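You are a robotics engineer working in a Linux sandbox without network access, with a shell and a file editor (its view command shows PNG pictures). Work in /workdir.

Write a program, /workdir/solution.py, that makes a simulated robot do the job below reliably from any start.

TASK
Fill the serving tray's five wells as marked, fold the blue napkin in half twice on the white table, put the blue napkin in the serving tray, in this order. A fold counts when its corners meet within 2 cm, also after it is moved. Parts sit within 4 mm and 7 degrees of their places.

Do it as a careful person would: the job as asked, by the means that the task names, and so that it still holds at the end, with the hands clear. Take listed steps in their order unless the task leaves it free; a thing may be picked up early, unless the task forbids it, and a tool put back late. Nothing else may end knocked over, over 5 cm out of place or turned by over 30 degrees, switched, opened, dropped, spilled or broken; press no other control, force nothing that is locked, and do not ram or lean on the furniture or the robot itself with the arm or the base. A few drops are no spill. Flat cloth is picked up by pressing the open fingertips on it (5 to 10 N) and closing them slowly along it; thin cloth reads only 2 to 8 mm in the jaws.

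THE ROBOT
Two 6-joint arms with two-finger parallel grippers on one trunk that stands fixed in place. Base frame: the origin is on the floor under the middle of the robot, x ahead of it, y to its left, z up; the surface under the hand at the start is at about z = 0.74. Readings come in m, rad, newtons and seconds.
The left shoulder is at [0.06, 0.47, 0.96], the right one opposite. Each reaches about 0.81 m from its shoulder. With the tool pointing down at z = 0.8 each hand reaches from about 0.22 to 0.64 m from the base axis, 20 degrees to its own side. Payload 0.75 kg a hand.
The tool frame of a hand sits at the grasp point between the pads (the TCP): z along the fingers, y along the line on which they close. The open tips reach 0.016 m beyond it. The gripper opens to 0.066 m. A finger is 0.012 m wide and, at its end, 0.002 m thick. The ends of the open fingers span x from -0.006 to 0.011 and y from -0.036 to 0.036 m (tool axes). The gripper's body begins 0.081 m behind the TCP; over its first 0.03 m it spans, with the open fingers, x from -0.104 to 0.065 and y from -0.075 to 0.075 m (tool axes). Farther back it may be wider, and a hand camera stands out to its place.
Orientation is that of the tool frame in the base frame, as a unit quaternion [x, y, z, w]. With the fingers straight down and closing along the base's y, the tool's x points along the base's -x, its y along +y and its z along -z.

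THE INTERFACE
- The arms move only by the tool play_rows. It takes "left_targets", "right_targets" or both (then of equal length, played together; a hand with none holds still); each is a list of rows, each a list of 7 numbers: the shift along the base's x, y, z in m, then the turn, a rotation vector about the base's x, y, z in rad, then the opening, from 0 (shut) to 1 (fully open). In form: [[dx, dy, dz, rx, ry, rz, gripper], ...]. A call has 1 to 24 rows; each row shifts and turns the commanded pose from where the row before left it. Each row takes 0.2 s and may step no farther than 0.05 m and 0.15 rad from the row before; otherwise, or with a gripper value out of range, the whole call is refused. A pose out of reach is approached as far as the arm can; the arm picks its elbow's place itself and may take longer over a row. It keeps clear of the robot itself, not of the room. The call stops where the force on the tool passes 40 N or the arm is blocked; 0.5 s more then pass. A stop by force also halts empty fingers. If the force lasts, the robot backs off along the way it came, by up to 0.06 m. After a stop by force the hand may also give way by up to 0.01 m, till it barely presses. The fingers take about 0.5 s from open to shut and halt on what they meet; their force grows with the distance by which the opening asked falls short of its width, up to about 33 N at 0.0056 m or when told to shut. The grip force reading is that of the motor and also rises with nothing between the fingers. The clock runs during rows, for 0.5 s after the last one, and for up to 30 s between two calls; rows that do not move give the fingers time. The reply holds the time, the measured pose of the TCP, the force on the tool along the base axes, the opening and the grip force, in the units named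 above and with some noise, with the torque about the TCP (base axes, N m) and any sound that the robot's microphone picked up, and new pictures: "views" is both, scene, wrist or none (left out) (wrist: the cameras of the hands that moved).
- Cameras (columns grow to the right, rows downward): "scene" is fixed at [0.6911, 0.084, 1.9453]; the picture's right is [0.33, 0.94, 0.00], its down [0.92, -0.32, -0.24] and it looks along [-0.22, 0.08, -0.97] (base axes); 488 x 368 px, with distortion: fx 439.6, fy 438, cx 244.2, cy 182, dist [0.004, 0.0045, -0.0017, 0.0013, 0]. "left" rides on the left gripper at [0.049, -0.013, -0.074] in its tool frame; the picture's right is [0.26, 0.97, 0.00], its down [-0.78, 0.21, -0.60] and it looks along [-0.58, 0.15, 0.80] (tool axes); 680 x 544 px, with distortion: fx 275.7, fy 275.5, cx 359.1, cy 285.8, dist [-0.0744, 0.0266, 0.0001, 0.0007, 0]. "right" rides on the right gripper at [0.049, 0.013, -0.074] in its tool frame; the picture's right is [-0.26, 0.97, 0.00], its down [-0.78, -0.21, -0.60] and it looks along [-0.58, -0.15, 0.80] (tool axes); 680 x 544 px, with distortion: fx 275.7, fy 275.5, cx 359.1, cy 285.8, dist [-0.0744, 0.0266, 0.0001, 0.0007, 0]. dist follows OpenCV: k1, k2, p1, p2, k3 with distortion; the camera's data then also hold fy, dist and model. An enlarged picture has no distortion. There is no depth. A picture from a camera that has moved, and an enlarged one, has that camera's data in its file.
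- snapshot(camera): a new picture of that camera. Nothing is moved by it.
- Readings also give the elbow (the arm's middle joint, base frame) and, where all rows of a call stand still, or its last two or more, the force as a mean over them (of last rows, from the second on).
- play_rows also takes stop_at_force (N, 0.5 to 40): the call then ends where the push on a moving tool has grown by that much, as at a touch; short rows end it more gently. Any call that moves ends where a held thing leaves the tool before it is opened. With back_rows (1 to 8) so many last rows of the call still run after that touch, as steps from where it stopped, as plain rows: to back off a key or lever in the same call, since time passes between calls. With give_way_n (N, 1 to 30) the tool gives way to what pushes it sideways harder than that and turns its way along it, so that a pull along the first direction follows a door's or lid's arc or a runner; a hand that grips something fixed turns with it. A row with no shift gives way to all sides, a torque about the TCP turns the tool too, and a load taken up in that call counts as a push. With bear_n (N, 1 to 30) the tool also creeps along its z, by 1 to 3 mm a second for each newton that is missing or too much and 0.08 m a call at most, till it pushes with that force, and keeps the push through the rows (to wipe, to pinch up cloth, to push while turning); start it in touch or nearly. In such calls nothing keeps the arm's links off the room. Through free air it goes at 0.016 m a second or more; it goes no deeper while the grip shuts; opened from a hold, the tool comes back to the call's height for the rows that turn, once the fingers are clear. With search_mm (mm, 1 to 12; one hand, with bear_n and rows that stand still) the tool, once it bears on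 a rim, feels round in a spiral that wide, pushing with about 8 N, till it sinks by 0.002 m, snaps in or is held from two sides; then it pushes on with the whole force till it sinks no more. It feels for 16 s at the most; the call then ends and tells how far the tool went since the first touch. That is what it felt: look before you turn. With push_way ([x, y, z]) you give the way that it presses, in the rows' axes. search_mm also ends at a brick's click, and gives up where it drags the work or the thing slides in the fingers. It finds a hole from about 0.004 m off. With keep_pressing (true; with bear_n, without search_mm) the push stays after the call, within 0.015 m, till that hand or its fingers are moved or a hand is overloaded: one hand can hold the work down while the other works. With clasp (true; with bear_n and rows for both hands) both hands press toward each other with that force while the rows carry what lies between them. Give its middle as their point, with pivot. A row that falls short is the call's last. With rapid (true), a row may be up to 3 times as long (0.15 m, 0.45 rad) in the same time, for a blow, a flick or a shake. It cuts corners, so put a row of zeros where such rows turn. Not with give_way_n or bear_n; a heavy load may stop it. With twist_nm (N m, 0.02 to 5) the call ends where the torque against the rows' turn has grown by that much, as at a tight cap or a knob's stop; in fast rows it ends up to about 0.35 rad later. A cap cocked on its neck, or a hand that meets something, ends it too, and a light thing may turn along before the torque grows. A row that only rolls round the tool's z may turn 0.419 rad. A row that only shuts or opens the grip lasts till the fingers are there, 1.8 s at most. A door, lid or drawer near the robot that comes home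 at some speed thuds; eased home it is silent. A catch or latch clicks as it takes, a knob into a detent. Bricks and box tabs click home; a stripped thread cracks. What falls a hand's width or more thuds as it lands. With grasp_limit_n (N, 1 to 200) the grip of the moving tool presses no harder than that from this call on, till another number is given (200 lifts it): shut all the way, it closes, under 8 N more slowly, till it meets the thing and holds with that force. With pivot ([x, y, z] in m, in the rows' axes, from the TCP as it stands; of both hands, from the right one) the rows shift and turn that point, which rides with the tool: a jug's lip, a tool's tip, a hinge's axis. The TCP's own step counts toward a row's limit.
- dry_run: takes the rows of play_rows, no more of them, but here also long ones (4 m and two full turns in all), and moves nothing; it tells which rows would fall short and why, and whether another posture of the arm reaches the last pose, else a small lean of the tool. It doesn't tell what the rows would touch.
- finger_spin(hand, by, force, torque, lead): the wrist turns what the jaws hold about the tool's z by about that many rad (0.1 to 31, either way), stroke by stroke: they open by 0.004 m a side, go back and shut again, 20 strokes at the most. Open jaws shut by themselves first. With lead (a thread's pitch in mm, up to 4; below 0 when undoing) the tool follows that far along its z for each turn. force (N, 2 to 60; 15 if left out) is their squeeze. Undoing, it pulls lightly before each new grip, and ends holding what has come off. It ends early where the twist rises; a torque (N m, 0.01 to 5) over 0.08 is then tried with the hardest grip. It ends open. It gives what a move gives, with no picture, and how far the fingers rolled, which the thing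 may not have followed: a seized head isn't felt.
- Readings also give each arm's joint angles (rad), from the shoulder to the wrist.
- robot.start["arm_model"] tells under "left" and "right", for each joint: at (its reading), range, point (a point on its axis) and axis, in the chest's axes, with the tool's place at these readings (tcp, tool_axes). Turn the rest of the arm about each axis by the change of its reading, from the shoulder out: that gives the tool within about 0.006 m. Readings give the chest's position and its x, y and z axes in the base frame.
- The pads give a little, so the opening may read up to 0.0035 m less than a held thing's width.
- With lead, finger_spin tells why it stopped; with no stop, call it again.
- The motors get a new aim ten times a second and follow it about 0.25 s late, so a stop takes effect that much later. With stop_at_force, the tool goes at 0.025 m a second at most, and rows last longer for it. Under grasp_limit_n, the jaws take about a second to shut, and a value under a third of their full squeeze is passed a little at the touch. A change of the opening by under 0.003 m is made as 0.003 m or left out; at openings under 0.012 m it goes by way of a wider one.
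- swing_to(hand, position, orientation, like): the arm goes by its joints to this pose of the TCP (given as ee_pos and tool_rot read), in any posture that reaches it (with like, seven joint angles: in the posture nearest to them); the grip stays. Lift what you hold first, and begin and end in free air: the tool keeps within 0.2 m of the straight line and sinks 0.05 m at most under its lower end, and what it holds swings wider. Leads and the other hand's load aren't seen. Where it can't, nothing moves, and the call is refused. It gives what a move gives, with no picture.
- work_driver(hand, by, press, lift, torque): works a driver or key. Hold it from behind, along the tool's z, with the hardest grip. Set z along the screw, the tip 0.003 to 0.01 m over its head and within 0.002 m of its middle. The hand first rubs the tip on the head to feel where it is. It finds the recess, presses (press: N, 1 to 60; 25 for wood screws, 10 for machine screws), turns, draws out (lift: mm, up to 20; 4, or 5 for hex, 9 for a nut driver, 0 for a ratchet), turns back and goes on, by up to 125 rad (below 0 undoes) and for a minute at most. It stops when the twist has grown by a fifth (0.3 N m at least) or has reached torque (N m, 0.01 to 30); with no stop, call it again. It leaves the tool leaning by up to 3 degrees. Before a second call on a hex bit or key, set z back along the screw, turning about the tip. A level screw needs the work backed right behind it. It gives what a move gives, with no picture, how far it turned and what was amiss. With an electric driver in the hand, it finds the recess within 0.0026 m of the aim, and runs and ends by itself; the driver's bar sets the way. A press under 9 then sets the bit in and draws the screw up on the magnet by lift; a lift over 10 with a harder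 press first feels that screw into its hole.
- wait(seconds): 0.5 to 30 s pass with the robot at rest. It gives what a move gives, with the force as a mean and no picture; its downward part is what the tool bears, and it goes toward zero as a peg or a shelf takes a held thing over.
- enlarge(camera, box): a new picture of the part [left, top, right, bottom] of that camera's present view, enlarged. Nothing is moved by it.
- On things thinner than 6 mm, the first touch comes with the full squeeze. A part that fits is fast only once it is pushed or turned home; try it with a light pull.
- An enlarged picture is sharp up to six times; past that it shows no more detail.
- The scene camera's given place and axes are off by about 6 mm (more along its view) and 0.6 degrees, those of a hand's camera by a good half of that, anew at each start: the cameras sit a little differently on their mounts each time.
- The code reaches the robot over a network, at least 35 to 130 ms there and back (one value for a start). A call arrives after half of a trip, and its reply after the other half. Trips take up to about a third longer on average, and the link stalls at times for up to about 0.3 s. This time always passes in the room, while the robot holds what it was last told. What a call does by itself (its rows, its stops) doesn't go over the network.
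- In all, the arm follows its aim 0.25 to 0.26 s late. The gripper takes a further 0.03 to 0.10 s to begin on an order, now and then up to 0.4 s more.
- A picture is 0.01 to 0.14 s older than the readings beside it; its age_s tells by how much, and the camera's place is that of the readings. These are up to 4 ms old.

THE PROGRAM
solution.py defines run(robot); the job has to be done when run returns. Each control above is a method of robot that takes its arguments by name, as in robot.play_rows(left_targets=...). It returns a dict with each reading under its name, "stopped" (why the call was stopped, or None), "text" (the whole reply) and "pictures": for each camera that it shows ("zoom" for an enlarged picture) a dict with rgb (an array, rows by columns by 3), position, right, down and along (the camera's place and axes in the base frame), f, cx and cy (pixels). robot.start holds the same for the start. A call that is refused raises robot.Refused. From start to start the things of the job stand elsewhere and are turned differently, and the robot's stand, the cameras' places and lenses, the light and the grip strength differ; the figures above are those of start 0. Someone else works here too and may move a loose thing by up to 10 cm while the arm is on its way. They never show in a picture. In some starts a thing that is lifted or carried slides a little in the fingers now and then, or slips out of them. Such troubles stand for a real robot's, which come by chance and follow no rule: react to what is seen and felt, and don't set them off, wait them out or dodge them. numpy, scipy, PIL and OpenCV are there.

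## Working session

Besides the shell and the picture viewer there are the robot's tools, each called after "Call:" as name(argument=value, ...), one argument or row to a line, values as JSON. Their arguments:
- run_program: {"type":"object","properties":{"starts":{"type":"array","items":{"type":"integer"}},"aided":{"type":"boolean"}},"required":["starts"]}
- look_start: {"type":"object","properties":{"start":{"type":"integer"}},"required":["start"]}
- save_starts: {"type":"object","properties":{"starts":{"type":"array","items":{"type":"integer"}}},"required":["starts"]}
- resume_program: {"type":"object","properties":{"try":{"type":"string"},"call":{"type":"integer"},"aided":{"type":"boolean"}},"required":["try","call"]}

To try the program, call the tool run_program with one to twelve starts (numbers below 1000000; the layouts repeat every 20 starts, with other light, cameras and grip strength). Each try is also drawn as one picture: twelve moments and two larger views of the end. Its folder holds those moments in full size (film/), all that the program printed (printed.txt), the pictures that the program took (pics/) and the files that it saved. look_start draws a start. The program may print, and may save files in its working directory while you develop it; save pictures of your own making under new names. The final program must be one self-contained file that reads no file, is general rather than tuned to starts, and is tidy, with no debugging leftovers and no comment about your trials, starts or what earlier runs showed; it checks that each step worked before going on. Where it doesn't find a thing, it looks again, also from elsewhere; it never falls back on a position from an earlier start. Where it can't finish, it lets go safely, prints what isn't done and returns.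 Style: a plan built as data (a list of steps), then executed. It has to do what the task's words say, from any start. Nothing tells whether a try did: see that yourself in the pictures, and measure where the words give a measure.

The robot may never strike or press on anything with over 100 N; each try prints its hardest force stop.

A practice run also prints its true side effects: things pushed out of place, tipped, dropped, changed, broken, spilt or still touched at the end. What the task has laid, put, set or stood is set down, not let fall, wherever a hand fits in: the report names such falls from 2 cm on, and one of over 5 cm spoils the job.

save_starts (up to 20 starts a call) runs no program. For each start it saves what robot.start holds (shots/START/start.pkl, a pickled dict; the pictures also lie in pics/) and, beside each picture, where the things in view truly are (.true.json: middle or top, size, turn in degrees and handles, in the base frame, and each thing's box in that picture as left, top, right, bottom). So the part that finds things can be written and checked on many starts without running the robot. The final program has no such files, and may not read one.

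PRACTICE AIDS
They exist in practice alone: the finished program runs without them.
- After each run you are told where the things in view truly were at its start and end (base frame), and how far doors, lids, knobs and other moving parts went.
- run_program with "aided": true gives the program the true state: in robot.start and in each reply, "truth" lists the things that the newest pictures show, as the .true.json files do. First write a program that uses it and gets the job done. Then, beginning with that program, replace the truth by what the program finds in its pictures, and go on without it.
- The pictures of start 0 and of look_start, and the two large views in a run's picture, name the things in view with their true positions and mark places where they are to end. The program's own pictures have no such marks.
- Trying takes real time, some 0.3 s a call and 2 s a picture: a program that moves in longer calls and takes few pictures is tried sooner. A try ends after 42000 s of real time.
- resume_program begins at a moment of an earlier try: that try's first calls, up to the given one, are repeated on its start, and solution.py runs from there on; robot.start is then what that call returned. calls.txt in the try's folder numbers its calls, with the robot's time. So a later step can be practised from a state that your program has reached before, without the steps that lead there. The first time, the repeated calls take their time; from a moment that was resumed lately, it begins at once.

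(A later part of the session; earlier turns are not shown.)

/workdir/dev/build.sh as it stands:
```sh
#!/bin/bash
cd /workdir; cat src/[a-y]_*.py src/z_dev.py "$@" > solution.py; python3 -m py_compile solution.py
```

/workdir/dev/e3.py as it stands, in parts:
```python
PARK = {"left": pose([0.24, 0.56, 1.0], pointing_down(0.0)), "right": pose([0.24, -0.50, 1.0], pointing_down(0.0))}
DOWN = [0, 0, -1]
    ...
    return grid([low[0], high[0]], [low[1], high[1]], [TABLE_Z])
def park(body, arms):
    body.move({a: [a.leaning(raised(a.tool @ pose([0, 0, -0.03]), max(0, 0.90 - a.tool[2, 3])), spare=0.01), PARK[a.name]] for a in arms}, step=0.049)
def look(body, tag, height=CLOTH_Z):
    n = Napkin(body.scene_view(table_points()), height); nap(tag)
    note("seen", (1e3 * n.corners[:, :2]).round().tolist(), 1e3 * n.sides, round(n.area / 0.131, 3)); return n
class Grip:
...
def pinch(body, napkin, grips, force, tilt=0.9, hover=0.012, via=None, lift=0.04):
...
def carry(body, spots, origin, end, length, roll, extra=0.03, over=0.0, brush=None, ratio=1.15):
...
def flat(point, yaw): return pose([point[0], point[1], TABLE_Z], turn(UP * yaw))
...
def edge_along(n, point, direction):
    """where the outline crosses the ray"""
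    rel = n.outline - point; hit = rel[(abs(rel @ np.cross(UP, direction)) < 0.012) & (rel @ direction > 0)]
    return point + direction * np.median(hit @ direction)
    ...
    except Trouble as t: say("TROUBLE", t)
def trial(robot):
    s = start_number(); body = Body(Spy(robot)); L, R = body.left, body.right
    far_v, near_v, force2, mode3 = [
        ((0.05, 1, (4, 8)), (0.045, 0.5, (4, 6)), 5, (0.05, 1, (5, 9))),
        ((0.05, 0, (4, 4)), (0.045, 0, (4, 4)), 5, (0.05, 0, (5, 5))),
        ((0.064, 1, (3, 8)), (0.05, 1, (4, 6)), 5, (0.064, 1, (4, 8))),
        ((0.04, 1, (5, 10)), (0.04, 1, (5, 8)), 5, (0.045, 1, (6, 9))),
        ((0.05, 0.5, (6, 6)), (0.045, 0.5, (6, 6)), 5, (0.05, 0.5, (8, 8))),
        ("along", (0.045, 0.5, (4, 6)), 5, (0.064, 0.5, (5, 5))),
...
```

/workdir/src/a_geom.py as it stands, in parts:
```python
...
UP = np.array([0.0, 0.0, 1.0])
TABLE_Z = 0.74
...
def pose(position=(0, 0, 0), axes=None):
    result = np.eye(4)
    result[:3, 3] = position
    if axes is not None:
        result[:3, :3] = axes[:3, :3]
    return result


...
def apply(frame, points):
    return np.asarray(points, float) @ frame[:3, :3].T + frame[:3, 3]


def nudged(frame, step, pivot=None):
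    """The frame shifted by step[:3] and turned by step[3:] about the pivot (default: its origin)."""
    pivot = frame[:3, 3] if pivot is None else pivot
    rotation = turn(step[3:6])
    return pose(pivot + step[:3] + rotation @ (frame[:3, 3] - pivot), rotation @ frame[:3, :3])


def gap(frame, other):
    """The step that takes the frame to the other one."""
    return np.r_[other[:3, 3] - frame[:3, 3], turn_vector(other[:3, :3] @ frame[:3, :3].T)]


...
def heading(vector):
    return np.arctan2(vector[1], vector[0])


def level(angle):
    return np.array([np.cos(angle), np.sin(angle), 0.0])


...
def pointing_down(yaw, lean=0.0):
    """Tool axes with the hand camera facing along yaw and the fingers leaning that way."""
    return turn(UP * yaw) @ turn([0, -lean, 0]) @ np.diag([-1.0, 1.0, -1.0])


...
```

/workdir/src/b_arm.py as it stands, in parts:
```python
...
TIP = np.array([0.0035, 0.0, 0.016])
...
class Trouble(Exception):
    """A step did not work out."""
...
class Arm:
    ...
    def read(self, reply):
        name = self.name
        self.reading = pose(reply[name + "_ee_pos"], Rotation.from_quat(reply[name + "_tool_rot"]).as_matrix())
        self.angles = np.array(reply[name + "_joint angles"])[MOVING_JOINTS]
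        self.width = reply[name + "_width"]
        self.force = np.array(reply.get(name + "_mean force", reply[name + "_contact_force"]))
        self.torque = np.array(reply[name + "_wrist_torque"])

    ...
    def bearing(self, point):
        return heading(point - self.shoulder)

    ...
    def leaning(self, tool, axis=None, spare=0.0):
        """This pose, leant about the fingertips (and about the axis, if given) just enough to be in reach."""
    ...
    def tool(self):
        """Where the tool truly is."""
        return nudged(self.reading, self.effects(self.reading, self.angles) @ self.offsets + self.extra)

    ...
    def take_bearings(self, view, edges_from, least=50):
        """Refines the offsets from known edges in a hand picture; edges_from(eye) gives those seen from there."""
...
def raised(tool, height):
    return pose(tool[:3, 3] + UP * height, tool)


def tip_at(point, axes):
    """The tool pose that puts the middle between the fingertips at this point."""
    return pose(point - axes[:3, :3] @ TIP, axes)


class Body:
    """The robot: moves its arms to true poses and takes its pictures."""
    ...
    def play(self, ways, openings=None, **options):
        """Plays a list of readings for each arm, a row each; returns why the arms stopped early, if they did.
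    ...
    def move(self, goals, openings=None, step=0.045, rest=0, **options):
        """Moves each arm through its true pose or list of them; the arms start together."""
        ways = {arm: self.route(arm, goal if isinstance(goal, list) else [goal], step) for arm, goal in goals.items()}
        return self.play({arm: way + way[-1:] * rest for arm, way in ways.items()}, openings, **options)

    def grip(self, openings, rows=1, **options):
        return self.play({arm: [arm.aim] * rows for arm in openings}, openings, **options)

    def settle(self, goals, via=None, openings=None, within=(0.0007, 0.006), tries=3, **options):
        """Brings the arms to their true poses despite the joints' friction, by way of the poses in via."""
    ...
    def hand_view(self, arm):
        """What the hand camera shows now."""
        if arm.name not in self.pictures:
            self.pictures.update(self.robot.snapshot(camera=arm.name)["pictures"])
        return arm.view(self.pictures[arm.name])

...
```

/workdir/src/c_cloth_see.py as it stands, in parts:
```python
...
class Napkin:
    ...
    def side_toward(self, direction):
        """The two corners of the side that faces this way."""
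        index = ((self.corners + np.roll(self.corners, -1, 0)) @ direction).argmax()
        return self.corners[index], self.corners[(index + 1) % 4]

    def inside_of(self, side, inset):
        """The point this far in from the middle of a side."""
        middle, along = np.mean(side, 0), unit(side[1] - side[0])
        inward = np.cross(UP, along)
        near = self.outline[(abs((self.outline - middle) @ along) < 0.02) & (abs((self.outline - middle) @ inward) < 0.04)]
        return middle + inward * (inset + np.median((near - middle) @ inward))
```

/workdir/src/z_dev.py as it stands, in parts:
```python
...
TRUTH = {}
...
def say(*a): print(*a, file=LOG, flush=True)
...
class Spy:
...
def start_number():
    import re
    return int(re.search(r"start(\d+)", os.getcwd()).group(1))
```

View /workdir/dev/t.png

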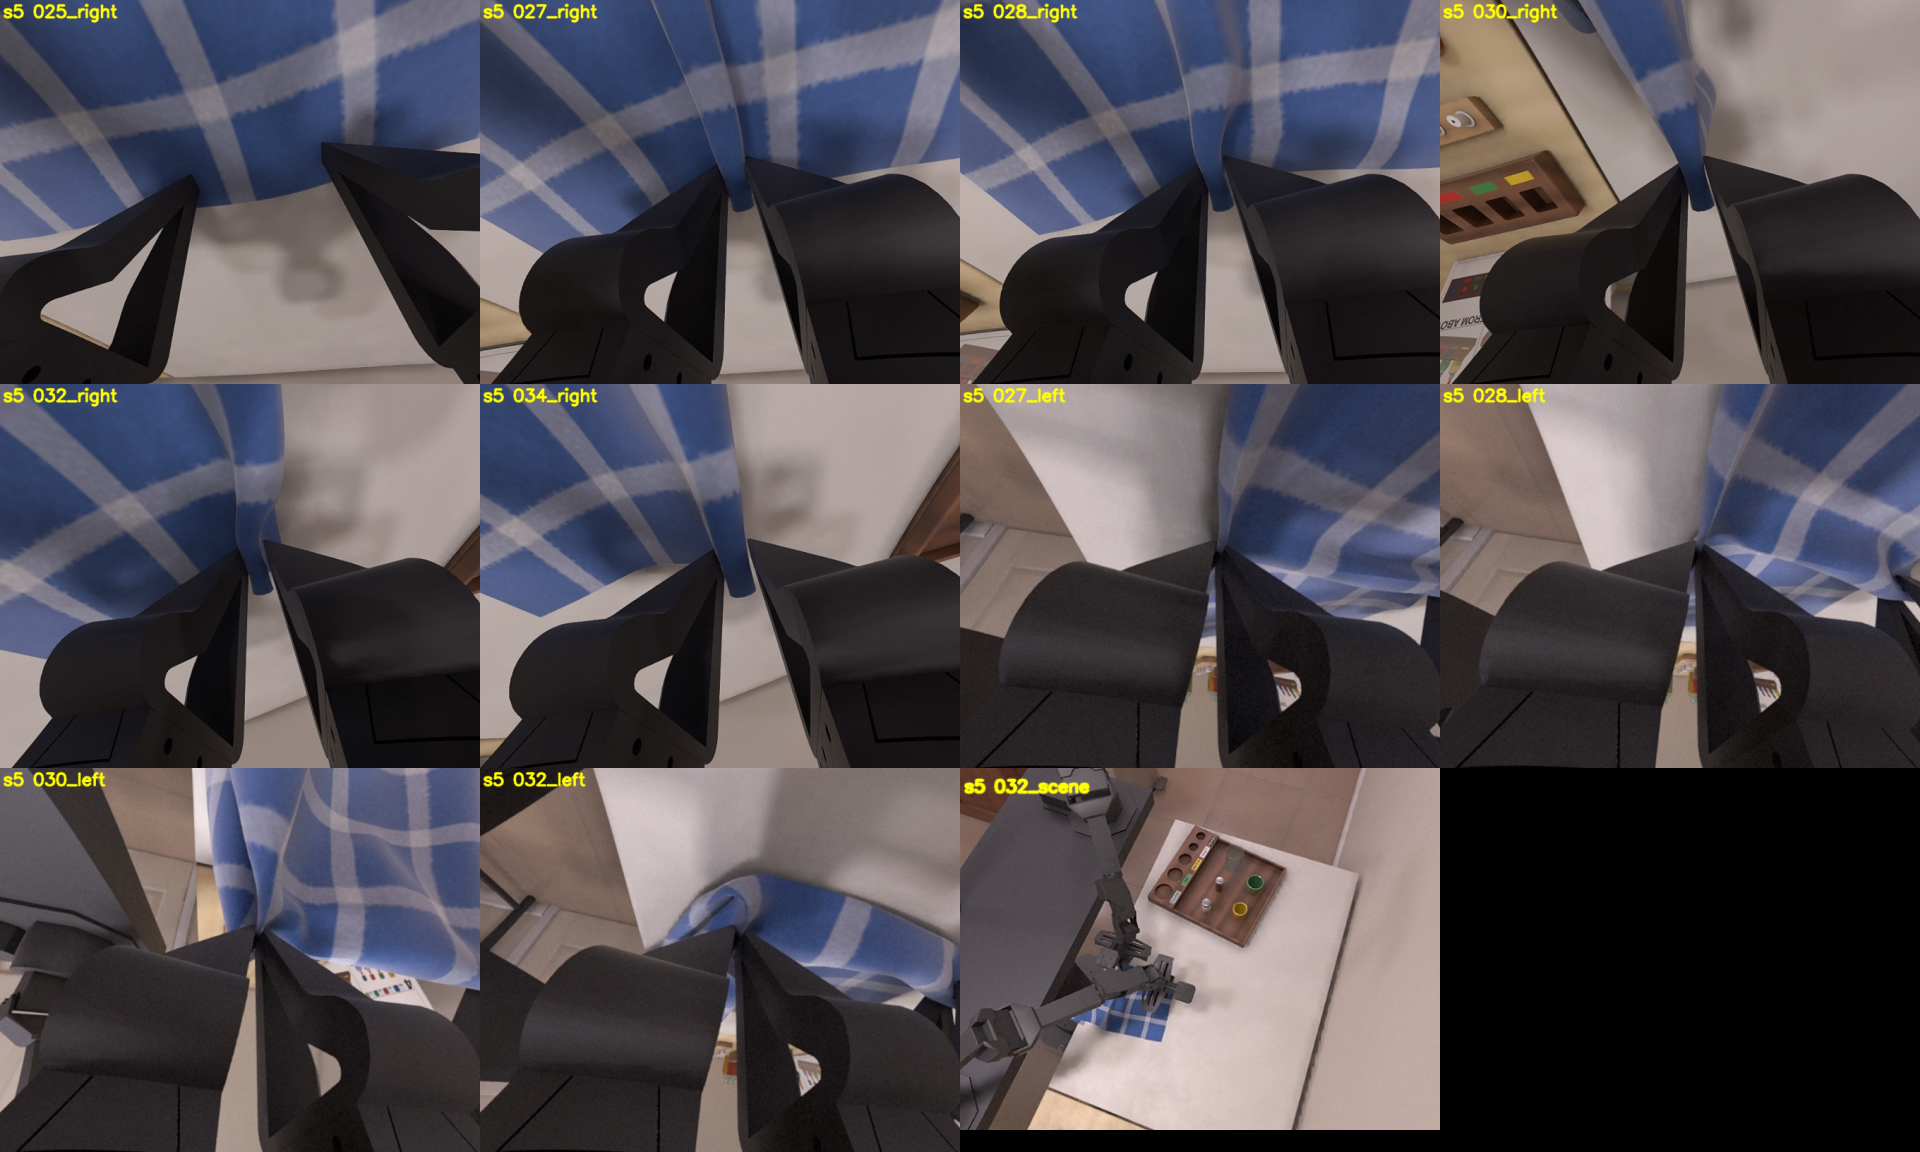

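```bash
cd /workdir && python3 - <<'E'
s=open('dev/e3.py').read()
base=s[:s.index('def trial(robot):')]
base=base.replace('''def park(body, arms):
    body.move({a: [a.leaning(raised(a.tool @ pose([0, 0, -0.03]), max(0, 0.90 - a.tool[2, 3])), spare=0.01), PARK[a.name]] for a in arms}, step=0.049)''','''def park(body, arms, yaw=0.0):
    body.move({a: [a.leaning(raised(a.tool @ pose([0, 0, -0.03]), max(0, 0.90 - a.tool[2, 3])), spare=0.01), pose(PARK[a.name][:3, 3], pointing_down(yaw * (1 if a.name == "right" else -1)))] for a in arms}, step=0.049)''')
base+='''def fold1(body, end, opening=0.047, shift=0.0):
    L, R = body.left, body.right
    park(body, (L, R), 0.8); n = look(body, "start")
    pts = {L: n.inside_of(n.side_toward(level(np.pi / 2)), 0.018) + [shift, 0, 0], R: n.inside_of(n.side_toward(level(-np.pi / 2)), 0.018) - [shift, 0, 0]}
    across = heading(pts[R] - pts[L]); spots = {}
    for a, yaw in ((L, across), (R, across + np.pi)):
        t = tip_at(pts[a], pointing_down(yaw)); spots[a] = a.leaning(t, t[:3, 1], 0.006)
    if not pinch(body, n, {a: Grip(t, opening) for a, t in spots.items()}, 4): raise Trouble("FAILED pinch 1")
    carry(body, spots, flat((pts[L] + pts[R]) / 2, across - np.pi / 2), flat(end, np.pi), 0.181 - opening / 2, np.radians(15))
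def corners(): return np.array(TRUTH["blue napkin"]["own_corners"]) * 1e3
'''
open('dev/base.py','w').write(base)
E
cat > dev/e4.py <<'E'
def trial(robot):
    s = start_number(); body = Body(Spy(robot)); L, R = body.left, body.right; rng = np.random.default_rng(s + 100)
    fold1(body, (0.31, -0.035), shift=(0, 0.002, -0.002)[s % 3])
    park(body, (L, R), 1.6); n = look(body, "fold1", TABLE_Z + 0.003)
    for k, (a, y) in enumerate(((R, -0.075), (L, 0.075), (R, -0.115), (L, 0.07), (R, -0.08))):
        i = s * 5 + k
        force, opening, rows = (3, 6, 10, 16)[i % 4], (0.052, 0.058, 0.065)[i % 3], (7, 17)[(i // 12 + i // 4) % 2]
        inset, angle = rng.choice([0.010, 0.022]), rng.choice([0, 0, 0, 22]); y += rng.uniform(-0.005, 0.005)
        spot = edge_along(n, np.array([0.40, y, TABLE_Z + 0.003]), level(0)) - [inset, 0, 0]
        t = tip_at(spot, pointing_down(np.pi + np.radians(angle))); t = a.leaning(t, t[:3, 1], 0.012)
        side = 1 if a is L else -1
        via = [pose([0.42, 0.2 * side, 0.9], pointing_down(-2.4 * side))] if k < 2 else []
        body.move({a: via + [a.leaning(raised(t, 0.07))]}, {a: opening}, rest=1, views="wrist")
        if k < 2: a.take_bearings(body.hand_view(a), lambda eye: n.edges)
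        out = level(a.bearing(t[:3, 3]))
        body.settle({a: nudged(t, np.r_[UP * 0.012 - 0.002 * out, np.radians(0.9) * np.cross(UP, out)], apply(t, TIP))}, within=(0.002, 0.007), tries=2)
        c0 = corners()
        body.grip({a: opening}, rows=9, bear_n=force, push_way=DOWN, views="wrist"); e = gap(t, a.tool)
        def work(widths, turned=None, **k):
            way = [raised(a.aim if turned is None else turned[j], 1e-4 * ((j + 1) % 2)) for j in range(len(widths))]
            body.play({a: way}, {a: list(widths)}, push_way=DOWN, views="wrist", **k)
        work(list(np.linspace(opening, 0.013, rows + 1)[1:]) + [0.0] * 4, bear_n=force); c1 = corners(); w1 = a.width; w2 = None
        if w1 > 0.007:
            tip = apply(a.reading, TIP); trick = i % 2
            turned = [nudged(a.aim, np.r_[0, 0, 0, a.aim[:3, 0] * np.radians(min(j + 1, 4) * 7)] if trick else np.r_[0, 0, 0, UP * np.radians(min(j + 1, 4) * 7)], tip) for j in range(9)]
            work([0.017] * 5 + [0.0] * 4, turned, bear_n=3); w2 = (trick, round(1e3 * a.width, 1))
            low = nudged(a.tool, -gap(turned[0], turned[-1]) * 4 / 3, apply(a.tool, TIP))
        else: low = a.tool
        body.move({a: raised(low, 0.045)}, step=0.02, rest=2, views="wrist"); c2 = corners(); w3 = a.width; a.aim = a.reading
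        body.move({a: raised(low, 0.004)}, step=0.02)
        body.grip({a: 0.0}, rows=6, bear_n=force, push_way=DOWN)
        work(list(np.linspace(0.013, opening, 8)) + [opening], bear_n=force)
        body.move({a: [raised(t, 0.04), a.leaning(raised(t, 0.09) @ pose([0, 0, 0]))] + [pose([0.42, 0.16 * side, 0.86], t)]}, views="wrist"); c3 = corners()
        d = lambda c: np.array([np.linalg.norm(c[0] - c[1]), np.linalg.norm(c[2] - c[3])])
        say("TRIAL", s, k, a.name[0], f"F{force} o{opening} r{rows} in{inset} a{angle} y{1e3*y:.0f} err", 1e3 * e[:3], np.degrees(e[3:]), "w", round(1e3 * w1, 1), w2, round(1e3 * w3, 1), "gather B,T", d(c0) - d(c1), "lift", d(c1) - d(c2), "left", d(c0) - d(c3))
E
dev/build.sh dev/base.py dev/e4.py
```

```text
(no output)
```

Call:
run_program(
  starts=[0,1,2,3,4,5,7,8,9,10,11,13],
  aided=true,
)

```text
start 0: the program ran to its end; ended at 84 s after 32 calls; force stops 0; side effects: tt napkin is still touched; picture: runs/013_start0/film.png
truly, at the start (base frame, m): serving tray middle [0.568, 0.34, 0.756], turned 86.0 degrees; juice glass middle [0.585, 0.424, 0.786], turned 86.0 degrees; green dip pot middle [0.676, 0.372, 0.769], turned 86.0 degrees; yellow butter pot middle [0.668, 0.272, 0.767], turned 86.0 degrees; white salt shaker middle [0.571, 0.245, 0.773], turned 86.0 degrees; black pepper shaker middle [0.578, 0.329, 0.773], turned 86.0 degrees; blue napkin middle [0.445, -0.02, 0.74], its own corners [[0.261, 0.169, 0.741], [0.259, -0.194, 0.741], [0.62, -0.203, 0.741], [0.622, 0.161, 0.741]], 100% lying open; white table top [0.52, 0.13, 0.74], turned -90.0 degrees; serving tray top [0.61, 0.337, 0.746], turned 86.0 degrees
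truly, at the end (base frame, m): serving tray middle [0.568, 0.34, 0.756], turned 86.0 degrees; juice glass middle [0.585, 0.424, 0.786], turned 86.0 degrees; green dip pot middle [0.676, 0.372, 0.769], turned 86.0 degrees; yellow butter pot middle [0.668, 0.272, 0.767], turned 86.0 degrees; white salt shaker middle [0.571, 0.245, 0.773], turned 86.0 degrees; black pepper shaker middle [0.578, 0.329, 0.773], turned 86.0 degrees; blue napkin middle [0.406, -0.028, 0.743], its own corners [[0.499, 0.133, 0.741], [0.483, -0.193, 0.741], [0.49, -0.199, 0.741], [0.507, 0.106, 0.741]], 50% lying open; white table top [0.52, 0.13, 0.74], turned -90.0 degrees; serving tray top [0.61, 0.337, 0.746], turned 86.0 degrees; white dripper middle [0.355, -0.453, 0.76], turned 0.0 degrees; red screw cap middle [0.28, -0.428, 0.757], turned 0.0 degrees; dripper stand middle [0.355, -0.525, 0.748], turned -90.0 degrees; sauce caddy middle [0.475, -0.535, 0.758], turned -90.0 degrees

start 1: the program ran to its end; ended at 181 s after 66 calls; force stops 0; side effects: none; picture: runs/013_start1/film.png
truly, at the start (base frame, m): serving tray middle [0.503, 0.396, 0.756], turned -98.0 degrees; juice glass middle [0.481, 0.313, 0.786], turned -98.0 degrees; green dip pot middle [0.393, 0.371, 0.769], turned -98.0 degrees; yellow butter pot middle [0.407, 0.47, 0.767], turned -98.0 degrees; white salt shaker middle [0.506, 0.492, 0.773], turned -98.0 degrees; black pepper shaker middle [0.494, 0.407, 0.773], turned -98.0 degrees; blue napkin middle [0.485, -0.081, 0.74], its own corners [[0.329, 0.131, 0.741], [0.28, -0.227, 0.741], [0.633, -0.286, 0.741], [0.685, 0.074, 0.741]], 100% lying open; white table top [0.52, 0.13, 0.74], turned -90.0 degrees; serving tray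 top [0.462, 0.402, 0.746], turned -98.0 degrees
truly, at the end (base frame, m): serving tray middle [0.503, 0.396, 0.756], turned -98.0 degrees; juice glass middle [0.481, 0.313, 0.786], turned -98.0 degrees; green dip pot middle [0.393, 0.371, 0.769], turned -98.0 degrees; yellow butter pot middle [0.407, 0.47, 0.767], turned -98.0 degrees; white salt shaker middle [0.506, 0.492, 0.773], turned -98.0 degrees; black pepper shaker middle [0.494, 0.407, 0.773], turned -98.0 degrees; blue napkin middle [0.439, -0.044, 0.743], its own corners [[0.535, 0.125, 0.741], [0.512, -0.205, 0.741], [0.54, -0.18, 0.741], [0.54, 0.118, 0.742]], 50% lying open; white table top [0.52, 0.13, 0.74], turned -90.0 degrees; serving tray top [0.462, 0.402, 0.746], turned -98.0 degrees; red screw cap middle [0.28, -0.428, 0.757], turned 0.0 degrees; yellow screw cap middle [0.28, -0.493, 0.757], turned 0.0 degrees; sauce caddy middle [0.475, -0.535, 0.758], turned -90.0 degrees

start 2: the program ran to its end; ended at 165 s after 66 calls; force stops 0; side effects: none; picture: runs/013_start2/film.png
truly, at the start (base frame, m): serving tray middle [0.565, 0.343, 0.756], turned -88.0 degrees; juice glass middle [0.557, 0.258, 0.786], turned -88.0 degrees; green dip pot middle [0.461, 0.3, 0.769], turned -88.0 degrees; yellow butter pot middle [0.458, 0.4, 0.767], turned -88.0 degrees; white salt shaker middle [0.552, 0.438, 0.773], turned -88.0 degrees; black pepper shaker middle [0.554, 0.353, 0.773], turned -88.0 degrees; blue napkin middle [0.442, -0.074, 0.74], its own corners [[0.27, 0.125, 0.741], [0.247, -0.237, 0.741], [0.606, -0.266, 0.741], [0.628, 0.096, 0.741]], 100% lying open; white table top [0.52, 0.13, 0.74], turned -90.0 degrees; serving tray top [0.523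, 0.342, 0.746], turned -88.0 degrees
truly, at the end (base frame, m): serving tray middle [0.565, 0.343, 0.756], turned -88.0 degrees; juice glass middle [0.557, 0.258, 0.786], turned -88.0 degrees; green dip pot middle [0.461, 0.3, 0.769], turned -88.0 degrees; yellow butter pot middle [0.458, 0.4, 0.767], turned -88.0 degrees; white salt shaker middle [0.552, 0.438, 0.773], turned -88.0 degrees; black pepper shaker middle [0.554, 0.353, 0.773], turned -88.0 degrees; blue napkin middle [0.431, -0.044, 0.744], its own corners [[0.529, 0.121, 0.741], [0.491, -0.215, 0.742], [0.533, -0.171, 0.741], [0.531, 0.122, 0.741]], 49% lying open; white table top [0.52, 0.13, 0.74], turned -90.0 degrees; serving tray top [0.523, 0.342, 0.746], turned -88.0 degrees; white dripper middle [0.355, -0.453, 0.76], turned 0.0 degrees; red screw cap middle [0.28, -0.428, 0.757], turned 0.0 degrees; white dripper middle [0.355, -0.501, 0.76], turned 0.0 degrees; yellow screw cap middle [0.28, -0.493, 0.757], turned 0.0 degrees; dripper stand middle [0.355, -0.525, 0.748], turned -90.0 degrees; sauce caddy middle [0.475, -0.535, 0.758], turned -90.0 degrees; white dripper middle [0.355, -0.549, 0.76], turned 0.0 degrees

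start 3: the program ran to its end; ended at 189 s after 65 calls; force stops 0; side effects: none; picture: runs/013_start3/film.png
truly, at the start (base frame, m): serving tray middle [0.558, 0.372, 0.756], turned -77.0 degrees; juice glass middle [0.567, 0.287, 0.786], turned -77.0 degrees; green dip pot middle [0.464, 0.31, 0.769], turned -77.0 degrees; yellow butter pot middle [0.442, 0.408, 0.767], turned -77.0 degrees; white salt shaker middle [0.527, 0.463, 0.773], turned -77.0 degrees; black pepper shaker middle [0.546, 0.38, 0.773], turned -77.0 degrees; blue napkin middle [0.495, -0.02, 0.74], its own corners [[0.311, 0.169, 0.741], [0.309, -0.194, 0.741], [0.67, -0.203, 0.741], [0.672, 0.161, 0.741]], 100% lying open; white table top [0.57, 0.13, 0.74], turned -90.0 degrees; serving tray top [0.517, 0.363, 0.746], turned -77.0 degrees
truly, at the end (base frame, m): serving tray middle [0.558, 0.372, 0.756], turned -77.0 degrees; juice glass middle [0.567, 0.287, 0.786], turned -77.0 degrees; green dip pot middle [0.464, 0.31, 0.769], turned -77.0 degrees; yellow butter pot middle [0.442, 0.408, 0.767], turned -77.0 degrees; white salt shaker middle [0.527, 0.463, 0.773], turned -77.0 degrees; black pepper shaker middle [0.546, 0.38, 0.773], turned -77.0 degrees; blue napkin middle [0.423, -0.038, 0.744], its own corners [[0.514, 0.146, 0.741], [0.468, -0.203, 0.741], [0.499, -0.201, 0.741], [0.535, 0.065, 0.743]], 51% lying open; white table top [0.57, 0.13, 0.74], turned -90.0 degrees; serving tray top [0.517, 0.363, 0.746], turned -77.0 degrees; red screw cap middle [0.33, -0.428, 0.757], turned 0.0 degrees; white dripper middle [0.405, -0.453, 0.76], turned 0.0 degrees; white dripper middle [0.405, -0.501, 0.76], turned 0.0 degrees; yellow screw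 cap middle [0.33, -0.493, 0.757], turned 0.0 degrees; dripper stand middle [0.405, -0.525, 0.748], turned -90.0 degrees; white dripper middle [0.405, -0.549, 0.76], turned 0.0 degrees; sauce caddy middle [0.525, -0.535, 0.758], turned -90.0 degrees

start 4: the program ran to its end; ended at 39 s after 14 calls; force stops 0; side effects: none; picture: runs/013_start4/film.png
truly, at the start (base frame, m): serving tray middle [0.465, 0.354, 0.756], turned -94.0 degrees; juice glass middle [0.45, 0.27, 0.786], turned -94.0 degrees; green dip pot middle [0.358, 0.321, 0.769], turned -94.0 degrees; yellow butter pot middle [0.364, 0.421, 0.767], turned -94.0 degrees; white salt shaker middle [0.461, 0.45, 0.773], turned -94.0 degrees; black pepper shaker middle [0.456, 0.365, 0.773], turned -94.0 degrees; blue napkin middle [0.477, -0.009, 0.74], its own corners [[0.269, 0.152, 0.741], [0.318, -0.206, 0.741], [0.675, -0.165, 0.741], [0.626, 0.194, 0.741]], 100% lying open; white table top [0.57, 0.13, 0.74], turned -90.0 degrees; serving tray top [0.424, 0.357, 0.746], turned -94.0 degrees
truly, at the end (base frame, m): serving tray middle [0.465, 0.354, 0.756], turned -94.0 degrees; juice glass middle [0.45, 0.27, 0.786], turned -94.0 degrees; green dip pot middle [0.358, 0.321, 0.769], turned -94.0 degrees; yellow butter pot middle [0.364, 0.421, 0.767], turned -94.0 degrees; white salt shaker middle [0.461, 0.45, 0.773], turned -94.0 degrees; black pepper shaker middle [0.456, 0.365, 0.773], turned -94.0 degrees; blue napkin middle [0.382, -0.037, 0.741], its own corners [[0.463, 0.154, 0.741], [0.467, -0.21, 0.741], [0.468, -0.219, 0.741], [0.467, 0.144, 0.742]], 53% lying open; white table top [0.57, 0.13, 0.74], turned -90.0 degrees; serving tray top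 [0.424, 0.357, 0.746], turned -94.0 degrees; red screw cap middle [0.33, -0.428, 0.757], turned 0.0 degrees; white dripper middle [0.405, -0.453, 0.76], turned 0.0 degrees; yellow screw cap middle [0.33, -0.493, 0.757], turned 0.0 degrees; white dripper middle [0.405, -0.501, 0.76], turned 0.0 degrees; dripper stand middle [0.405, -0.525, 0.748], turned -90.0 degrees; blue screw cap middle [0.33, -0.558, 0.757], turned 0.0 degrees; white dripper middle [0.405, -0.549, 0.76], turned 0.0 degrees

start 5: the program ran to its end; ended at 120 s after 43 calls; force stops 0; side effects: tt napkin is still touched; picture: runs/013_start5/film.png
truly, at the start (base frame, m): serving tray middle [0.476, 0.392, 0.756], turned 81.0 degrees; juice glass middle [0.499, 0.475, 0.786], turned 81.0 degrees; green dip pot middle [0.586, 0.416, 0.769], turned 81.0 degrees; yellow butter pot middle [0.57, 0.317, 0.767], turned 81.0 degrees; white salt shaker middle [0.471, 0.297, 0.773], turned 81.0 degrees; black pepper shaker middle [0.484, 0.381, 0.773], turned 81.0 degrees; blue napkin middle [0.479, -0.053, 0.74], its own corners [[0.296, 0.136, 0.741], [0.293, -0.227, 0.741], [0.653, -0.236, 0.741], [0.656, 0.127, 0.741]], 100% lying open; white table top [0.57, 0.13, 0.74], turned -90.0 degrees; serving tray top [0.517, 0.386, 0.746], turned 81.0 degrees
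truly, at the end (base frame, m): serving tray middle [0.476, 0.392, 0.756], turned 81.0 degrees; juice glass middle [0.499, 0.475, 0.786], turned 81.0 degrees; green dip pot middle [0.586, 0.416, 0.769], turned 81.0 degrees; yellow butter pot middle [0.57, 0.317, 0.767], turned 81.0 degrees; white salt shaker middle [0.471, 0.297, 0.773], turned 81.0 degrees; black pepper shaker middle [0.484, 0.381, 0.773], turned 81.0 degrees; blue napkin middle [0.405, -0.042, 0.743], its own corners [[0.471, 0.145, 0.741], [0.493, -0.176, 0.741], [0.511, -0.179, 0.741], [0.496, 0.118, 0.741]], 52% lying open; white table top [0.57, 0.13, 0.74], turned -90.0 degrees; serving tray top [0.517, 0.386, 0.746], turned 81.0 degrees

start 7: the program ran to its end; ended at 179 s after 68 calls; force stops 0; side effects: none; picture: runs/013_start7/film.png
truly, at the start (base frame, m): serving tray middle [0.461, 0.385, 0.756], turned 177.0 degrees; juice glass middle [0.377, 0.399, 0.786], turned 177.0 degrees; green dip pot middle [0.427, 0.492, 0.769], turned 177.0 degrees; yellow butter pot middle [0.526, 0.487, 0.767], turned 177.0 degrees; white salt shaker middle [0.557, 0.39, 0.773], turned 177.0 degrees; black pepper shaker middle [0.472, 0.394, 0.773], turned 177.0 degrees; blue napkin middle [0.481, -0.078, 0.74], its own corners [[0.306, 0.119, 0.741], [0.288, -0.244, 0.741], [0.647, -0.268, 0.741], [0.665, 0.094, 0.741]], 100% lying open; white table top [0.57, 0.13, 0.74], turned -90.0 degrees; serving tray top [0.463, 0.426, 0.746], turned 177.0 degrees
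truly, at the end (base frame, m): serving tray middle [0.461, 0.385, 0.756], turned 177.0 degrees; juice glass middle [0.377, 0.399, 0.786], turned 177.0 degrees; green dip pot middle [0.427, 0.492, 0.769], turned 177.0 degrees; yellow butter pot middle [0.526, 0.487, 0.767], turned 177.0 degrees; white salt shaker middle [0.557, 0.39, 0.773], turned 177.0 degrees; black pepper shaker middle [0.472, 0.394, 0.773], turned 177.0 degrees; blue napkin middle [0.426, -0.054, 0.742], its own corners [[0.515, 0.125, 0.741], [0.5, -0.217, 0.741], [0.51, -0.216, 0.741], [0.537, 0.099, 0.741]], 52% lying open; white table top [0.57, 0.13, 0.74], turned -90.0 degrees; red screw cap middle [0.33, -0.428, 0.757], turned 0.0 degrees

start 8: the program ran to its end; ended at 96 s after 32 calls; force stops 0; side effects: tt napkin is still touched; picture: runs/013_start8/film.png
truly, at the start (base frame, m): serving tray middle [0.453, 0.354, 0.756], turned -94.0 degrees; juice glass middle [0.437, 0.27, 0.786], turned -94.0 degrees; green dip pot middle [0.346, 0.321, 0.769], turned -94.0 degrees; yellow butter pot middle [0.352, 0.421, 0.767], turned -94.0 degrees; white salt shaker middle [0.449, 0.45, 0.773], turned -94.0 degrees; black pepper shaker middle [0.444, 0.365, 0.773], turned -94.0 degrees; blue napkin middle [0.424, -0.084, 0.74], its own corners [[0.265, 0.126, 0.741], [0.219, -0.234, 0.741], [0.575, -0.287, 0.741], [0.621, 0.074, 0.741]], 100% lying open; white table top [0.52, 0.08, 0.74], turned -90.0 degrees; serving tray top [0.412, 0.357, 0.746], turned -94.0 degrees
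truly, at the end (base frame, m): serving tray middle [0.453, 0.354, 0.756], turned -94.0 degrees; juice glass middle [0.437, 0.27, 0.786], turned -94.0 degrees; green dip pot middle [0.346, 0.321, 0.769], turned -94.0 degrees; yellow butter pot middle [0.352, 0.421, 0.767], turned -94.0 degrees; white salt shaker middle [0.449, 0.45, 0.773], turned -94.0 degrees; black pepper shaker middle [0.444, 0.365, 0.773], turned -94.0 degrees; blue napkin middle [0.417, -0.037, 0.743], its own corners [[0.509, 0.124, 0.741], [0.482, -0.19, 0.741], [0.505, -0.207, 0.741], [0.514, 0.099, 0.741]], 50% lying open; white table top [0.52, 0.08, 0.74], turned -90.0 degrees; serving tray top [0.412, 0.357, 0.746], turned -94.0 degrees; white dripper middle [0.355, -0.503, 0.76], turned 0.0 degrees; red screw cap middle [0.28, -0.478, 0.757], turned 0.0 degrees; white dripper middle [0.355, -0.551, 0.76], turned 0.0 degrees; yellow screw cap middle [0.28, -0.543, 0.757], turned 0.0 degrees; dripper stand middle [0.355, -0.575, 0.748], turned -90.0 degrees; sauce caddy middle [0.475, -0.585, 0.758], turned -90.0 degrees

start 9: the program ran to its end; ended at 177 s after 69 calls; force stops 0; side effects: none; picture: runs/013_start9/film.png
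truly, at the start (base frame, m): serving tray middle [0.446, 0.347, 0.756], turned -91.0 degrees; juice glass middle [0.434, 0.262, 0.786], turned -91.0 degrees; green dip pot middle [0.34, 0.309, 0.769], turned -91.0 degrees; yellow butter pot middle [0.342, 0.409, 0.767], turned -91.0 degrees; white salt shaker middle [0.438, 0.442, 0.773], turned -91.0 degrees; black pepper shaker middle [0.436, 0.357, 0.773], turned -91.0 degrees; blue napkin middle [0.462, -0.107, 0.74], its own corners [[0.293, 0.095, 0.741], [0.264, -0.267, 0.741], [0.623, -0.302, 0.741], [0.651, 0.06, 0.741]], 100% lying open; white table top [0.52, 0.08, 0.74], turned -90.0 degrees; serving tray top [0.405, 0.348, 0.746], turned -91.0 degrees
truly, at the end (base frame, m): serving tray middle [0.446, 0.347, 0.756], turned -91.0 degrees; juice glass middle [0.434, 0.262, 0.786], turned -91.0 degrees; green dip pot middle [0.34, 0.309, 0.769], turned -91.0 degrees; yellow butter pot middle [0.342, 0.409, 0.767], turned -91.0 degrees; white salt shaker middle [0.438, 0.442, 0.773], turned -91.0 degrees; black pepper shaker middle [0.436, 0.357, 0.773], turned -91.0 degrees; blue napkin middle [0.423, -0.022, 0.743], its own corners [[0.488, 0.17, 0.741], [0.516, -0.177, 0.741], [0.526, -0.178, 0.742], [0.515, 0.122, 0.741]], 52% lying open; white table top [0.52, 0.08, 0.74], turned -90.0 degrees; serving tray top [0.405, 0.348, 0.746], turned -91.0 degrees; white dripper middle [0.355, -0.503, 0.76], turned 0.0 degrees; dripper stand middle [0.355, -0.575, 0.748], turned -90.0 degrees; sauce caddy middle [0.475, -0.585, 0.758], turned -90.0 degrees

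start 10: the program ran to its end; ended at 191 s after 66 calls; force stops 0; side effects: none; picture: runs/013_start10/film.png
truly, at the start (base frame, m): serving tray middle [0.608, 0.373, 0.756], turned -12.0 degrees; juice glass middle [0.69, 0.347, 0.786], turned -12.0 degrees; green dip pot middle [0.627, 0.263, 0.769], turned -12.0 degrees; yellow butter pot middle [0.529, 0.283, 0.767], turned -12.0 degrees; white salt shaker middle [0.513, 0.383, 0.773], turned -12.0 degrees; black pepper shaker middle [0.597, 0.366, 0.773], turned -12.0 degrees; blue napkin middle [0.506, -0.069, 0.74], its own corners [[0.336, 0.132, 0.741], [0.309, -0.229, 0.741], [0.667, -0.263, 0.741], [0.695, 0.099, 0.741]], 100% lying open; white table top [0.57, 0.13, 0.74], turned -90.0 degrees; serving tray top [0.6, 0.333, 0.746], turned -12.0 degrees
truly, at the end (base frame, m): serving tray middle [0.608, 0.373, 0.756], turned -12.0 degrees; juice glass middle [0.69, 0.347, 0.786], turned -12.0 degrees; green dip pot middle [0.627, 0.263, 0.769], turned -12.0 degrees; yellow butter pot middle [0.529, 0.283, 0.767], turned -12.0 degrees; white salt shaker middle [0.513, 0.383, 0.773], turned -12.0 degrees; black pepper shaker middle [0.597, 0.366, 0.773], turned -12.0 degrees; blue napkin middle [0.436, -0.003, 0.743], its own corners [[0.501, 0.176, 0.741], [0.528, -0.157, 0.741], [0.552, -0.142, 0.741], [0.52, 0.154, 0.741]], 51% lying open; white table top [0.57, 0.13, 0.74], turned -90.0 degrees; serving tray top [0.6, 0.333, 0.746], turned -12.0 degrees; sauce caddy middle [0.525, -0.535, 0.758], turned -90.0 degrees

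start 11: the program ran to its end; ended at 61 s after 22 calls; force stops 0; side effects: tt napkin is still touched; picture: runs/013_start11/film.png
truly, at the start (base frame, m): serving tray middle [0.527, 0.384, 0.756], turned 85.0 degrees; juice glass middle [0.544, 0.468, 0.786], turned 85.0 degrees; green dip pot middle [0.635, 0.415, 0.769], turned 85.0 degrees; yellow butter pot middle [0.627, 0.316, 0.767], turned 85.0 degrees; white salt shaker middle [0.529, 0.289, 0.773], turned 85.0 degrees; black pepper shaker middle [0.536, 0.373, 0.773], turned 85.0 degrees; blue napkin middle [0.467, -0.003, 0.74], its own corners [[0.259, 0.158, 0.741], [0.308, -0.202, 0.741], [0.665, -0.159, 0.741], [0.616, 0.201, 0.741]], 100% lying open; white table top [0.52, 0.18, 0.74], turned -90.0 degrees; serving tray top [0.569, 0.381, 0.746], turned 85.0 degrees
truly, at the end (base frame, m): serving tray middle [0.527, 0.384, 0.756], turned 85.0 degrees; juice glass middle [0.544, 0.468, 0.786], turned 85.0 degrees; green dip pot middle [0.635, 0.415, 0.769], turned 85.0 degrees; yellow butter pot middle [0.627, 0.316, 0.767], turned 85.0 degrees; white salt shaker middle [0.529, 0.289, 0.773], turned 85.0 degrees; black pepper shaker middle [0.536, 0.373, 0.773], turned 85.0 degrees; blue napkin middle [0.394, -0.044, 0.742], its own corners [[0.479, 0.134, 0.741], [0.491, -0.182, 0.741], [0.494, -0.194, 0.741], [0.485, 0.122, 0.742]], 50% lying open; white table top [0.52, 0.18, 0.74], turned -90.0 degrees; serving tray top [0.569, 0.381, 0.746], turned 85.0 degrees; white dripper middle [0.355, -0.403, 0.76], turned 0.0 degrees; red screw cap middle [0.28, -0.378, 0.757], turned 0.0 degrees; white dripper middle [0.355, -0.451, 0.76], turned 0.0 degrees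; sauce caddy middle [0.475, -0.485, 0.758], turned -90.0 degrees; yellow screw cap middle [0.28, -0.443, 0.757], turned 0.0 degrees; dripper stand middle [0.355, -0.475, 0.748], turned -90.0 degrees; white dripper middle [0.355, -0.499, 0.76], turned 0.0 degrees

start 13: the program ran to its end; ended at 30 s after 10 calls; force stops 0; side effects: tt napkin is still touched; picture: runs/013_start13/film.png
truly, at the start (base frame, m): serving tray middle [0.611, 0.399, 0.756], turned 2.0 degrees; juice glass middle [0.696, 0.392, 0.786], turned 2.0 degrees; green dip pot middle [0.655, 0.296, 0.769], turned 2.0 degrees; yellow butter pot middle [0.555, 0.292, 0.767], turned 2.0 degrees; white salt shaker middle [0.516, 0.385, 0.773], turned 2.0 degrees; black pepper shaker middle [0.601, 0.388, 0.773], turned 2.0 degrees; blue napkin middle [0.434, -0.015, 0.74], its own corners [[0.254, 0.178, 0.741], [0.245, -0.185, 0.741], [0.605, -0.201, 0.741], [0.614, 0.162, 0.741]], 100% lying open; white table top [0.52, 0.18, 0.74], turned -90.0 degrees; serving tray top [0.612, 0.357, 0.746], turned 2.0 degrees
truly, at the end (base frame, m): serving tray middle [0.611, 0.399, 0.756], turned 2.0 degrees; juice glass middle [0.696, 0.392, 0.786], turned 2.0 degrees; green dip pot middle [0.655, 0.296, 0.769], turned 2.0 degrees; yellow butter pot middle [0.555, 0.292, 0.767], turned 2.0 degrees; white salt shaker middle [0.516, 0.385, 0.773], turned 2.0 degrees; black pepper shaker middle [0.601, 0.388, 0.773], turned 2.0 degrees; blue napkin middle [0.533, -0.047, 0.834], its own corners [[0.531, 0.142, 0.751], [0.529, -0.221, 0.754], [0.528, -0.229, 0.756], [0.536, 0.133, 0.752]], 11% lying open; white table top [0.52, 0.18, 0.74], turned -90.0 degrees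; serving tray top [0.612, 0.357, 0.746], turned 2.0 degrees; sauce caddy middle [0.475, -0.485, 0.758], turned -90.0 degrees; red screw cap middle [0.28, -0.378, 0.757], turned 0.0 degrees; sauce caddy leaflet middle [0.694, -0.535, 0.873], turned -90.0 degrees
```

```bash
cd /workdir; grep -hE "TRIAL|TROUBLE" runs/013_start*/log.txt | tr -s ' ' | sed 's/TRIAL //' | sort -k5,5 -k4,4V; grep -H "NAPKIN fold1" runs/013_start*/log.txt | sed 's/runs.013_//; s/.log.txt: *NAPKIN fold1//; s/d03.*d13//'
```

```text
0 0 r F3 o0.052 r7 in0.022 a22 y-74 err [0.8 1.6 0.9] [-0.2 0.1 -0.1] w 3.8 None 2.7 gather B,T [45.2 57.2] lift [8.7 8.8] left [26.4 33.5]
2 2 r F3 o0.052 r7 in0.01 a0 y-115 err [-0.2 -1.8 1.7] [-0.6 0.8 0.1] w 2.1 None 2.1 gather B,T [-1.2 25.4] lift [-3.7 1.7] left [-9.9 20.3]
7 1 l F3 o0.052 r7 in0.022 a0 y77 err [ 1.5 -1. -0.1] [ 0.2 0.3 -0.2] w 3.2 None 2.8 gather B,T [30.9 23.1] lift [13.1 14.4] left [13.6 6. ]
9 3 l F3 o0.052 r7 in0.022 a0 y70 err [-1.1 -0.4 -0.3] [ 0.4 0.3 -0.3] w 8.7 (0, 9.3) 9.3 gather B,T [31.4 33. ] lift [-13.5 1.2] left [-16.7 11.7]
1 4 r F6 o0.052 r7 in0.01 a22 y-83 err [1.2 1.6 0.2] [-0.1 0.1 0.4] w 4.0 None 1.6 gather B,T [11.8 29.8] lift [11.3 13.9] left [ 3.7 25.8]
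9 0 r F6 o0.052 r7 in0.022 a0 y-72 err [ 0.5 2.1 -0.4] [-0.1 -0.2 -0. ] w 10.9 (1, 2.8) 2.8 gather B,T [44.8 54.7] lift [24.6 38. ] left [ 9. 30.]
1 1 l F10 o0.052 r17 in0.01 a22 y76 err [ 3.8 -2.1 -0.1] [-0.3 -0.4 0.2] w 3.8 None 3.6 gather B,T [31.8 22. ] lift [6.1 2. ] left [ 6.3 -6.1]
10 4 r F10 o0.052 r17 in0.022 a0 y-81 err [3.5 3.8 0.9] [ 0.5 -0.7 0. ] w 4.1 None 2.0 gather B,T [20.3 16.5] lift [-2.9 -7.7] left [ -9.7 -16.9]
3 3 l F10 o0.052 r17 in0.01 a0 y72 err [ 5.5 -2.7 -1. ] [-0.7 -0.6 -0.1] w 2.5 None 2.5 gather B,T [32.7 -4.9] lift [ -2.2 -13.1] left [ 1.4 -9. ]
10 1 l F16 o0.052 r7 in0.01 a0 y75 err [ 4.4 -4.6 0.4] [-0.5 -0.9 -0.3] w 5.8 None 2.0 gather B,T [27.1 19.8] lift [-9. -6.8] left [-14.8 -8.7]
3 0 r F16 o0.052 r7 in0.022 a0 y-78 err [5.3 6.1 0.2] [ 0.9 -1.2 -0.2] w 3.5 None 2.3 gather B,T [28.2 40. ] lift [-13.4 -2.4] left [ 6.9 32.4]
7 4 r F16 o0.052 r7 in0.022 a0 y-77 err [ 2.4 4.1 -0.1] [ 0.4 -0.8 0.4] w 2.8 None 1.6 gather B,T [15.9 16.3] lift [1.1 3.8] left [-1.3 7.2]
10 2 r F3 o0.058 r17 in0.01 a0 y-111 err [-1.2 -2. 1.8] [-0.7 0.8 0.1] w 2.0 None 1.7 gather B,T [-1. 37.1] lift [-3.8 3.9] left [-8.5 26.3]
3 1 l F3 o0.058 r17 in0.022 a0 y79 err [ 1.3 -1.9 -0.4] [0.3 0.3 0. ] w 3.2 None 2.3 gather B,T [ 1.5 52.2] lift [ -4.8 -10.9] left [-6. 45.]
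8 0 r F3 o0.058 r17 in0.01 a22 y-74 err [0.4 3.3 0. ] [-0.2 0. 0.3] w 2.2 None 2.2 gather B,T [30.3 53. ] lift [ 5.4 10.7] left [12.1 29.8]
2 3 l F6 o0.058 r7 in0.01 a22 y71 err [ 2.3 -2.7 0.6] [-0.1 -0.5 0.2] w 2.4 None 2.4 gather B,T [19.8 14.8] lift [ -9. -11.6] left [ 7.6 -0.9]
5 0 r F6 o0.058 r7 in0.01 a0 y-70 err [ 1.9 1.2 -0.1] [-0.1 -0.2 -0.1] w 10.3 (1, 3.4) 2.3 gather B,T [45.8 53.9] lift [10.2 37.1] left [42. 61.]
7 2 r F6 o0.058 r7 in0.022 a0 y-119 err [1.4 1.2 0.2] [0.1 0.1 0.1] w 8.8 (1, 7.6) 2.8 gather B,T [18.4 26.7] lift [29.2 30.3] left [18.4 18.8]
9 4 r F6 o0.058 r7 in0.022 a0 y-75 err [ 0.9 1.6 -0.8] [-0.1 -0.2 -0. ] w 9.9 (1, 2.8) 2.5 gather B,T [40.2 35.8] lift [30. 29.9] left [11. -0.8]
2 0 r F10 o0.058 r7 in0.01 a0 y-74 err [2.6 2.1 0.9] [ 0.2 -0.3 -0.1] w 13.3 (0, 8.8) 8.4 gather B,T [46.7 51.8] lift [-8.8 4.1] left [33.1 64.3]
9 1 l F10 o0.058 r7 in0.01 a22 y73 err [ 3. -2.5 -0.7] [-0. -0.3 0.1] w 9.0 (0, 2.8) 2.8 gather B,T [26. 27.7] lift [ 1. 16.6] left [-3.3 15.6]
1 2 r F16 o0.058 r17 in0.022 a0 y-111 err [ 3.9 4.4 -0.2] [ 0.3 -0.8 0.1] w 7.0 None 2.4 gather B,T [32.1 54.2] lift [ 5.6 11.6] left [ 6.5 29. ]
3 4 r F16 o0.058 r17 in0.022 a0 y-81 err [ 4.9 2.3 -0.3] [ 0.4 -0.4 -0.4] w 2.3 None 2.1 gather B,T [29.7 31.5] lift [-5.5 2.6] left [-8.5 -5.6]
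1 3 l F3 o0.065 r7 in0.022 a22 y69 err [ 0.6 1.3 -0.4] [0.3 0.3 0.3] w 2.8 None 2.8 gather B,T [ -2. -10.6] lift [9.5 8. ] left [ 7.5 -17.8]
1 0 r F6 o0.065 r17 in0.01 a22 y-76 err [2.7 1.8 0.2] [ 0.1 -0.2 0.2] w 1.6 None 1.6 gather B,T [18.1 52.1] lift [-5.2 -4. ] left [ 4.7 31. ]
10 3 l F6 o0.065 r17 in0.022 a0 y72 err [ 2.5 -1.7 0.9] [ 0.1 -0.1 -0.1] w 2.7 None 2.7 gather B,T [54.4 44.8] lift [7.9 6.9] left [20.5 29.1]
3 2 r F6 o0.065 r17 in0.022 a22 y-119 err [ 2.3 0.5 -0.1] [-0.1 0.2 0.1] w 2.5 None 2.5 gather B,T [45.6 51.7] lift [14. 18.3] left [19.2 27.7]
10 0 r F10 o0.065 r7 in0.022 a22 y-75 err [1.7 2.8 1. ] [ 0.2 -0.4 0.2] w 3.4 None 3.1 gather B,T [77. 87.9] lift [4. 8.1] left [37.8 35. ]
2 4 r F10 o0.065 r7 in0.022 a22 y-83 err [2.3 2.9 1.1] [ 0.4 -0.4 0.3] w 2.8 None 2.8 gather B,T [41.5 52.1] lift [ 8.3 16.8] left [13. 21.1]
5 1 l F10 o0.065 r7 in0.022 a0 y75 err [ 2.9 -1.5 0.4] [-0.4 -0.4 0.3] w 3.0 None 1.5 gather B,T [29.9 27. ] lift [-12.9 -9.1] left [-28. -24.]
7 3 l F10 o0.065 r7 in0.01 a0 y75 err [ 2.4 -2.6 -0.1] [-0.1 -0.1 0.2] w 3.2 None 2.8 gather B,T [15.9 13.9] lift [-1.8 0.5] left [-23.9 -25.7]
2 1 l F16 o0.065 r7 in0.01 a22 y73 err [ 5.7 -5.1 0.4] [-0.5 -0.9 0.2] w 3.2 None 2.4 gather B,T [ 2.1 -2. ] lift [-12.2 -7.9] left [-19.9 -35.4]
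7 0 r F16 o0.065 r7 in0.01 a0 y-75 err [3.2 3.2 0. ] [ 0.2 -0.3 0.5] w 7.2 (1, 2.8) 2.8 gather B,T [59.7 68. ] lift [-0.2 19. ] left [14.8 40.5]
9 2 r F16 o0.065 r7 in0.01 a0 y-118 err [ 4.9 4.1 -0.6] [ 0.4 -0.7 -0.2] w 3.1 None 2.8 gather B,T [42.8 33. ] lift [3. 4.4] left [8.7 1.4]
TROUBLE a pose is out of the arm's reach
TROUBLE a pose is out of the arm's reach
TROUBLE a pose is out of the arm's reach
TROUBLE a pose is out of the arm's reach
TROUBLE a pose is out of the arm's reach
TROUBLE a pose is out of the arm's reach
start0 [[475, 161, 741], [456, -202, 741], [460, -211, 741], [481, 147, 741]] 0.76 0.53  15 10 363 359 372 350
start1 [[466, 170, 741], [475, -192, 741], [478, -202, 741], [471, 161, 741]] 0.755 0.54  10 10 362 363 372 353
start10 [[478, 179, 741], [479, -185, 741], [482, -193, 741], [484, 170, 741]] 0.754 0.53  11 9 364 363 372 355
start11 [[465, 141, 741], [461, -223, 741], [462, -232, 741], [468, 132, 742]] 0.755 0.53  10 9 364 364 373 355
start2 [[467, 170, 741], [470, -193, 741], [471, -204, 741], [472, 159, 742]] 0.755 0.53  12 11 363 363 374 352
start3 [[473, 169, 741], [478, -194, 741], [476, -203, 742], [477, 157, 742]] 0.755 0.53  13 9 363 360 372 351
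start5 [[464, 146, 741], [465, -217, 741], [470, -226, 741], [469, 137, 742]] 0.755 0.54  10 10 363 363 372 354
start7 [[473, 160, 741], [477, -204, 741], [479, -213, 741], [477, 150, 742]] 0.755 0.53  11 9 364 363 373 354
start8 [[473, 159, 741], [466, -189, 741], [477, -218, 741], [480, 145, 742]] 0.755 0.53  16 31 348 363 377 334
start9 [[466, 159, 741], [470, -203, 741], [472, -212, 741], [468, 151, 742]] 0.754 0.53  8 9 362 363 371 354
```

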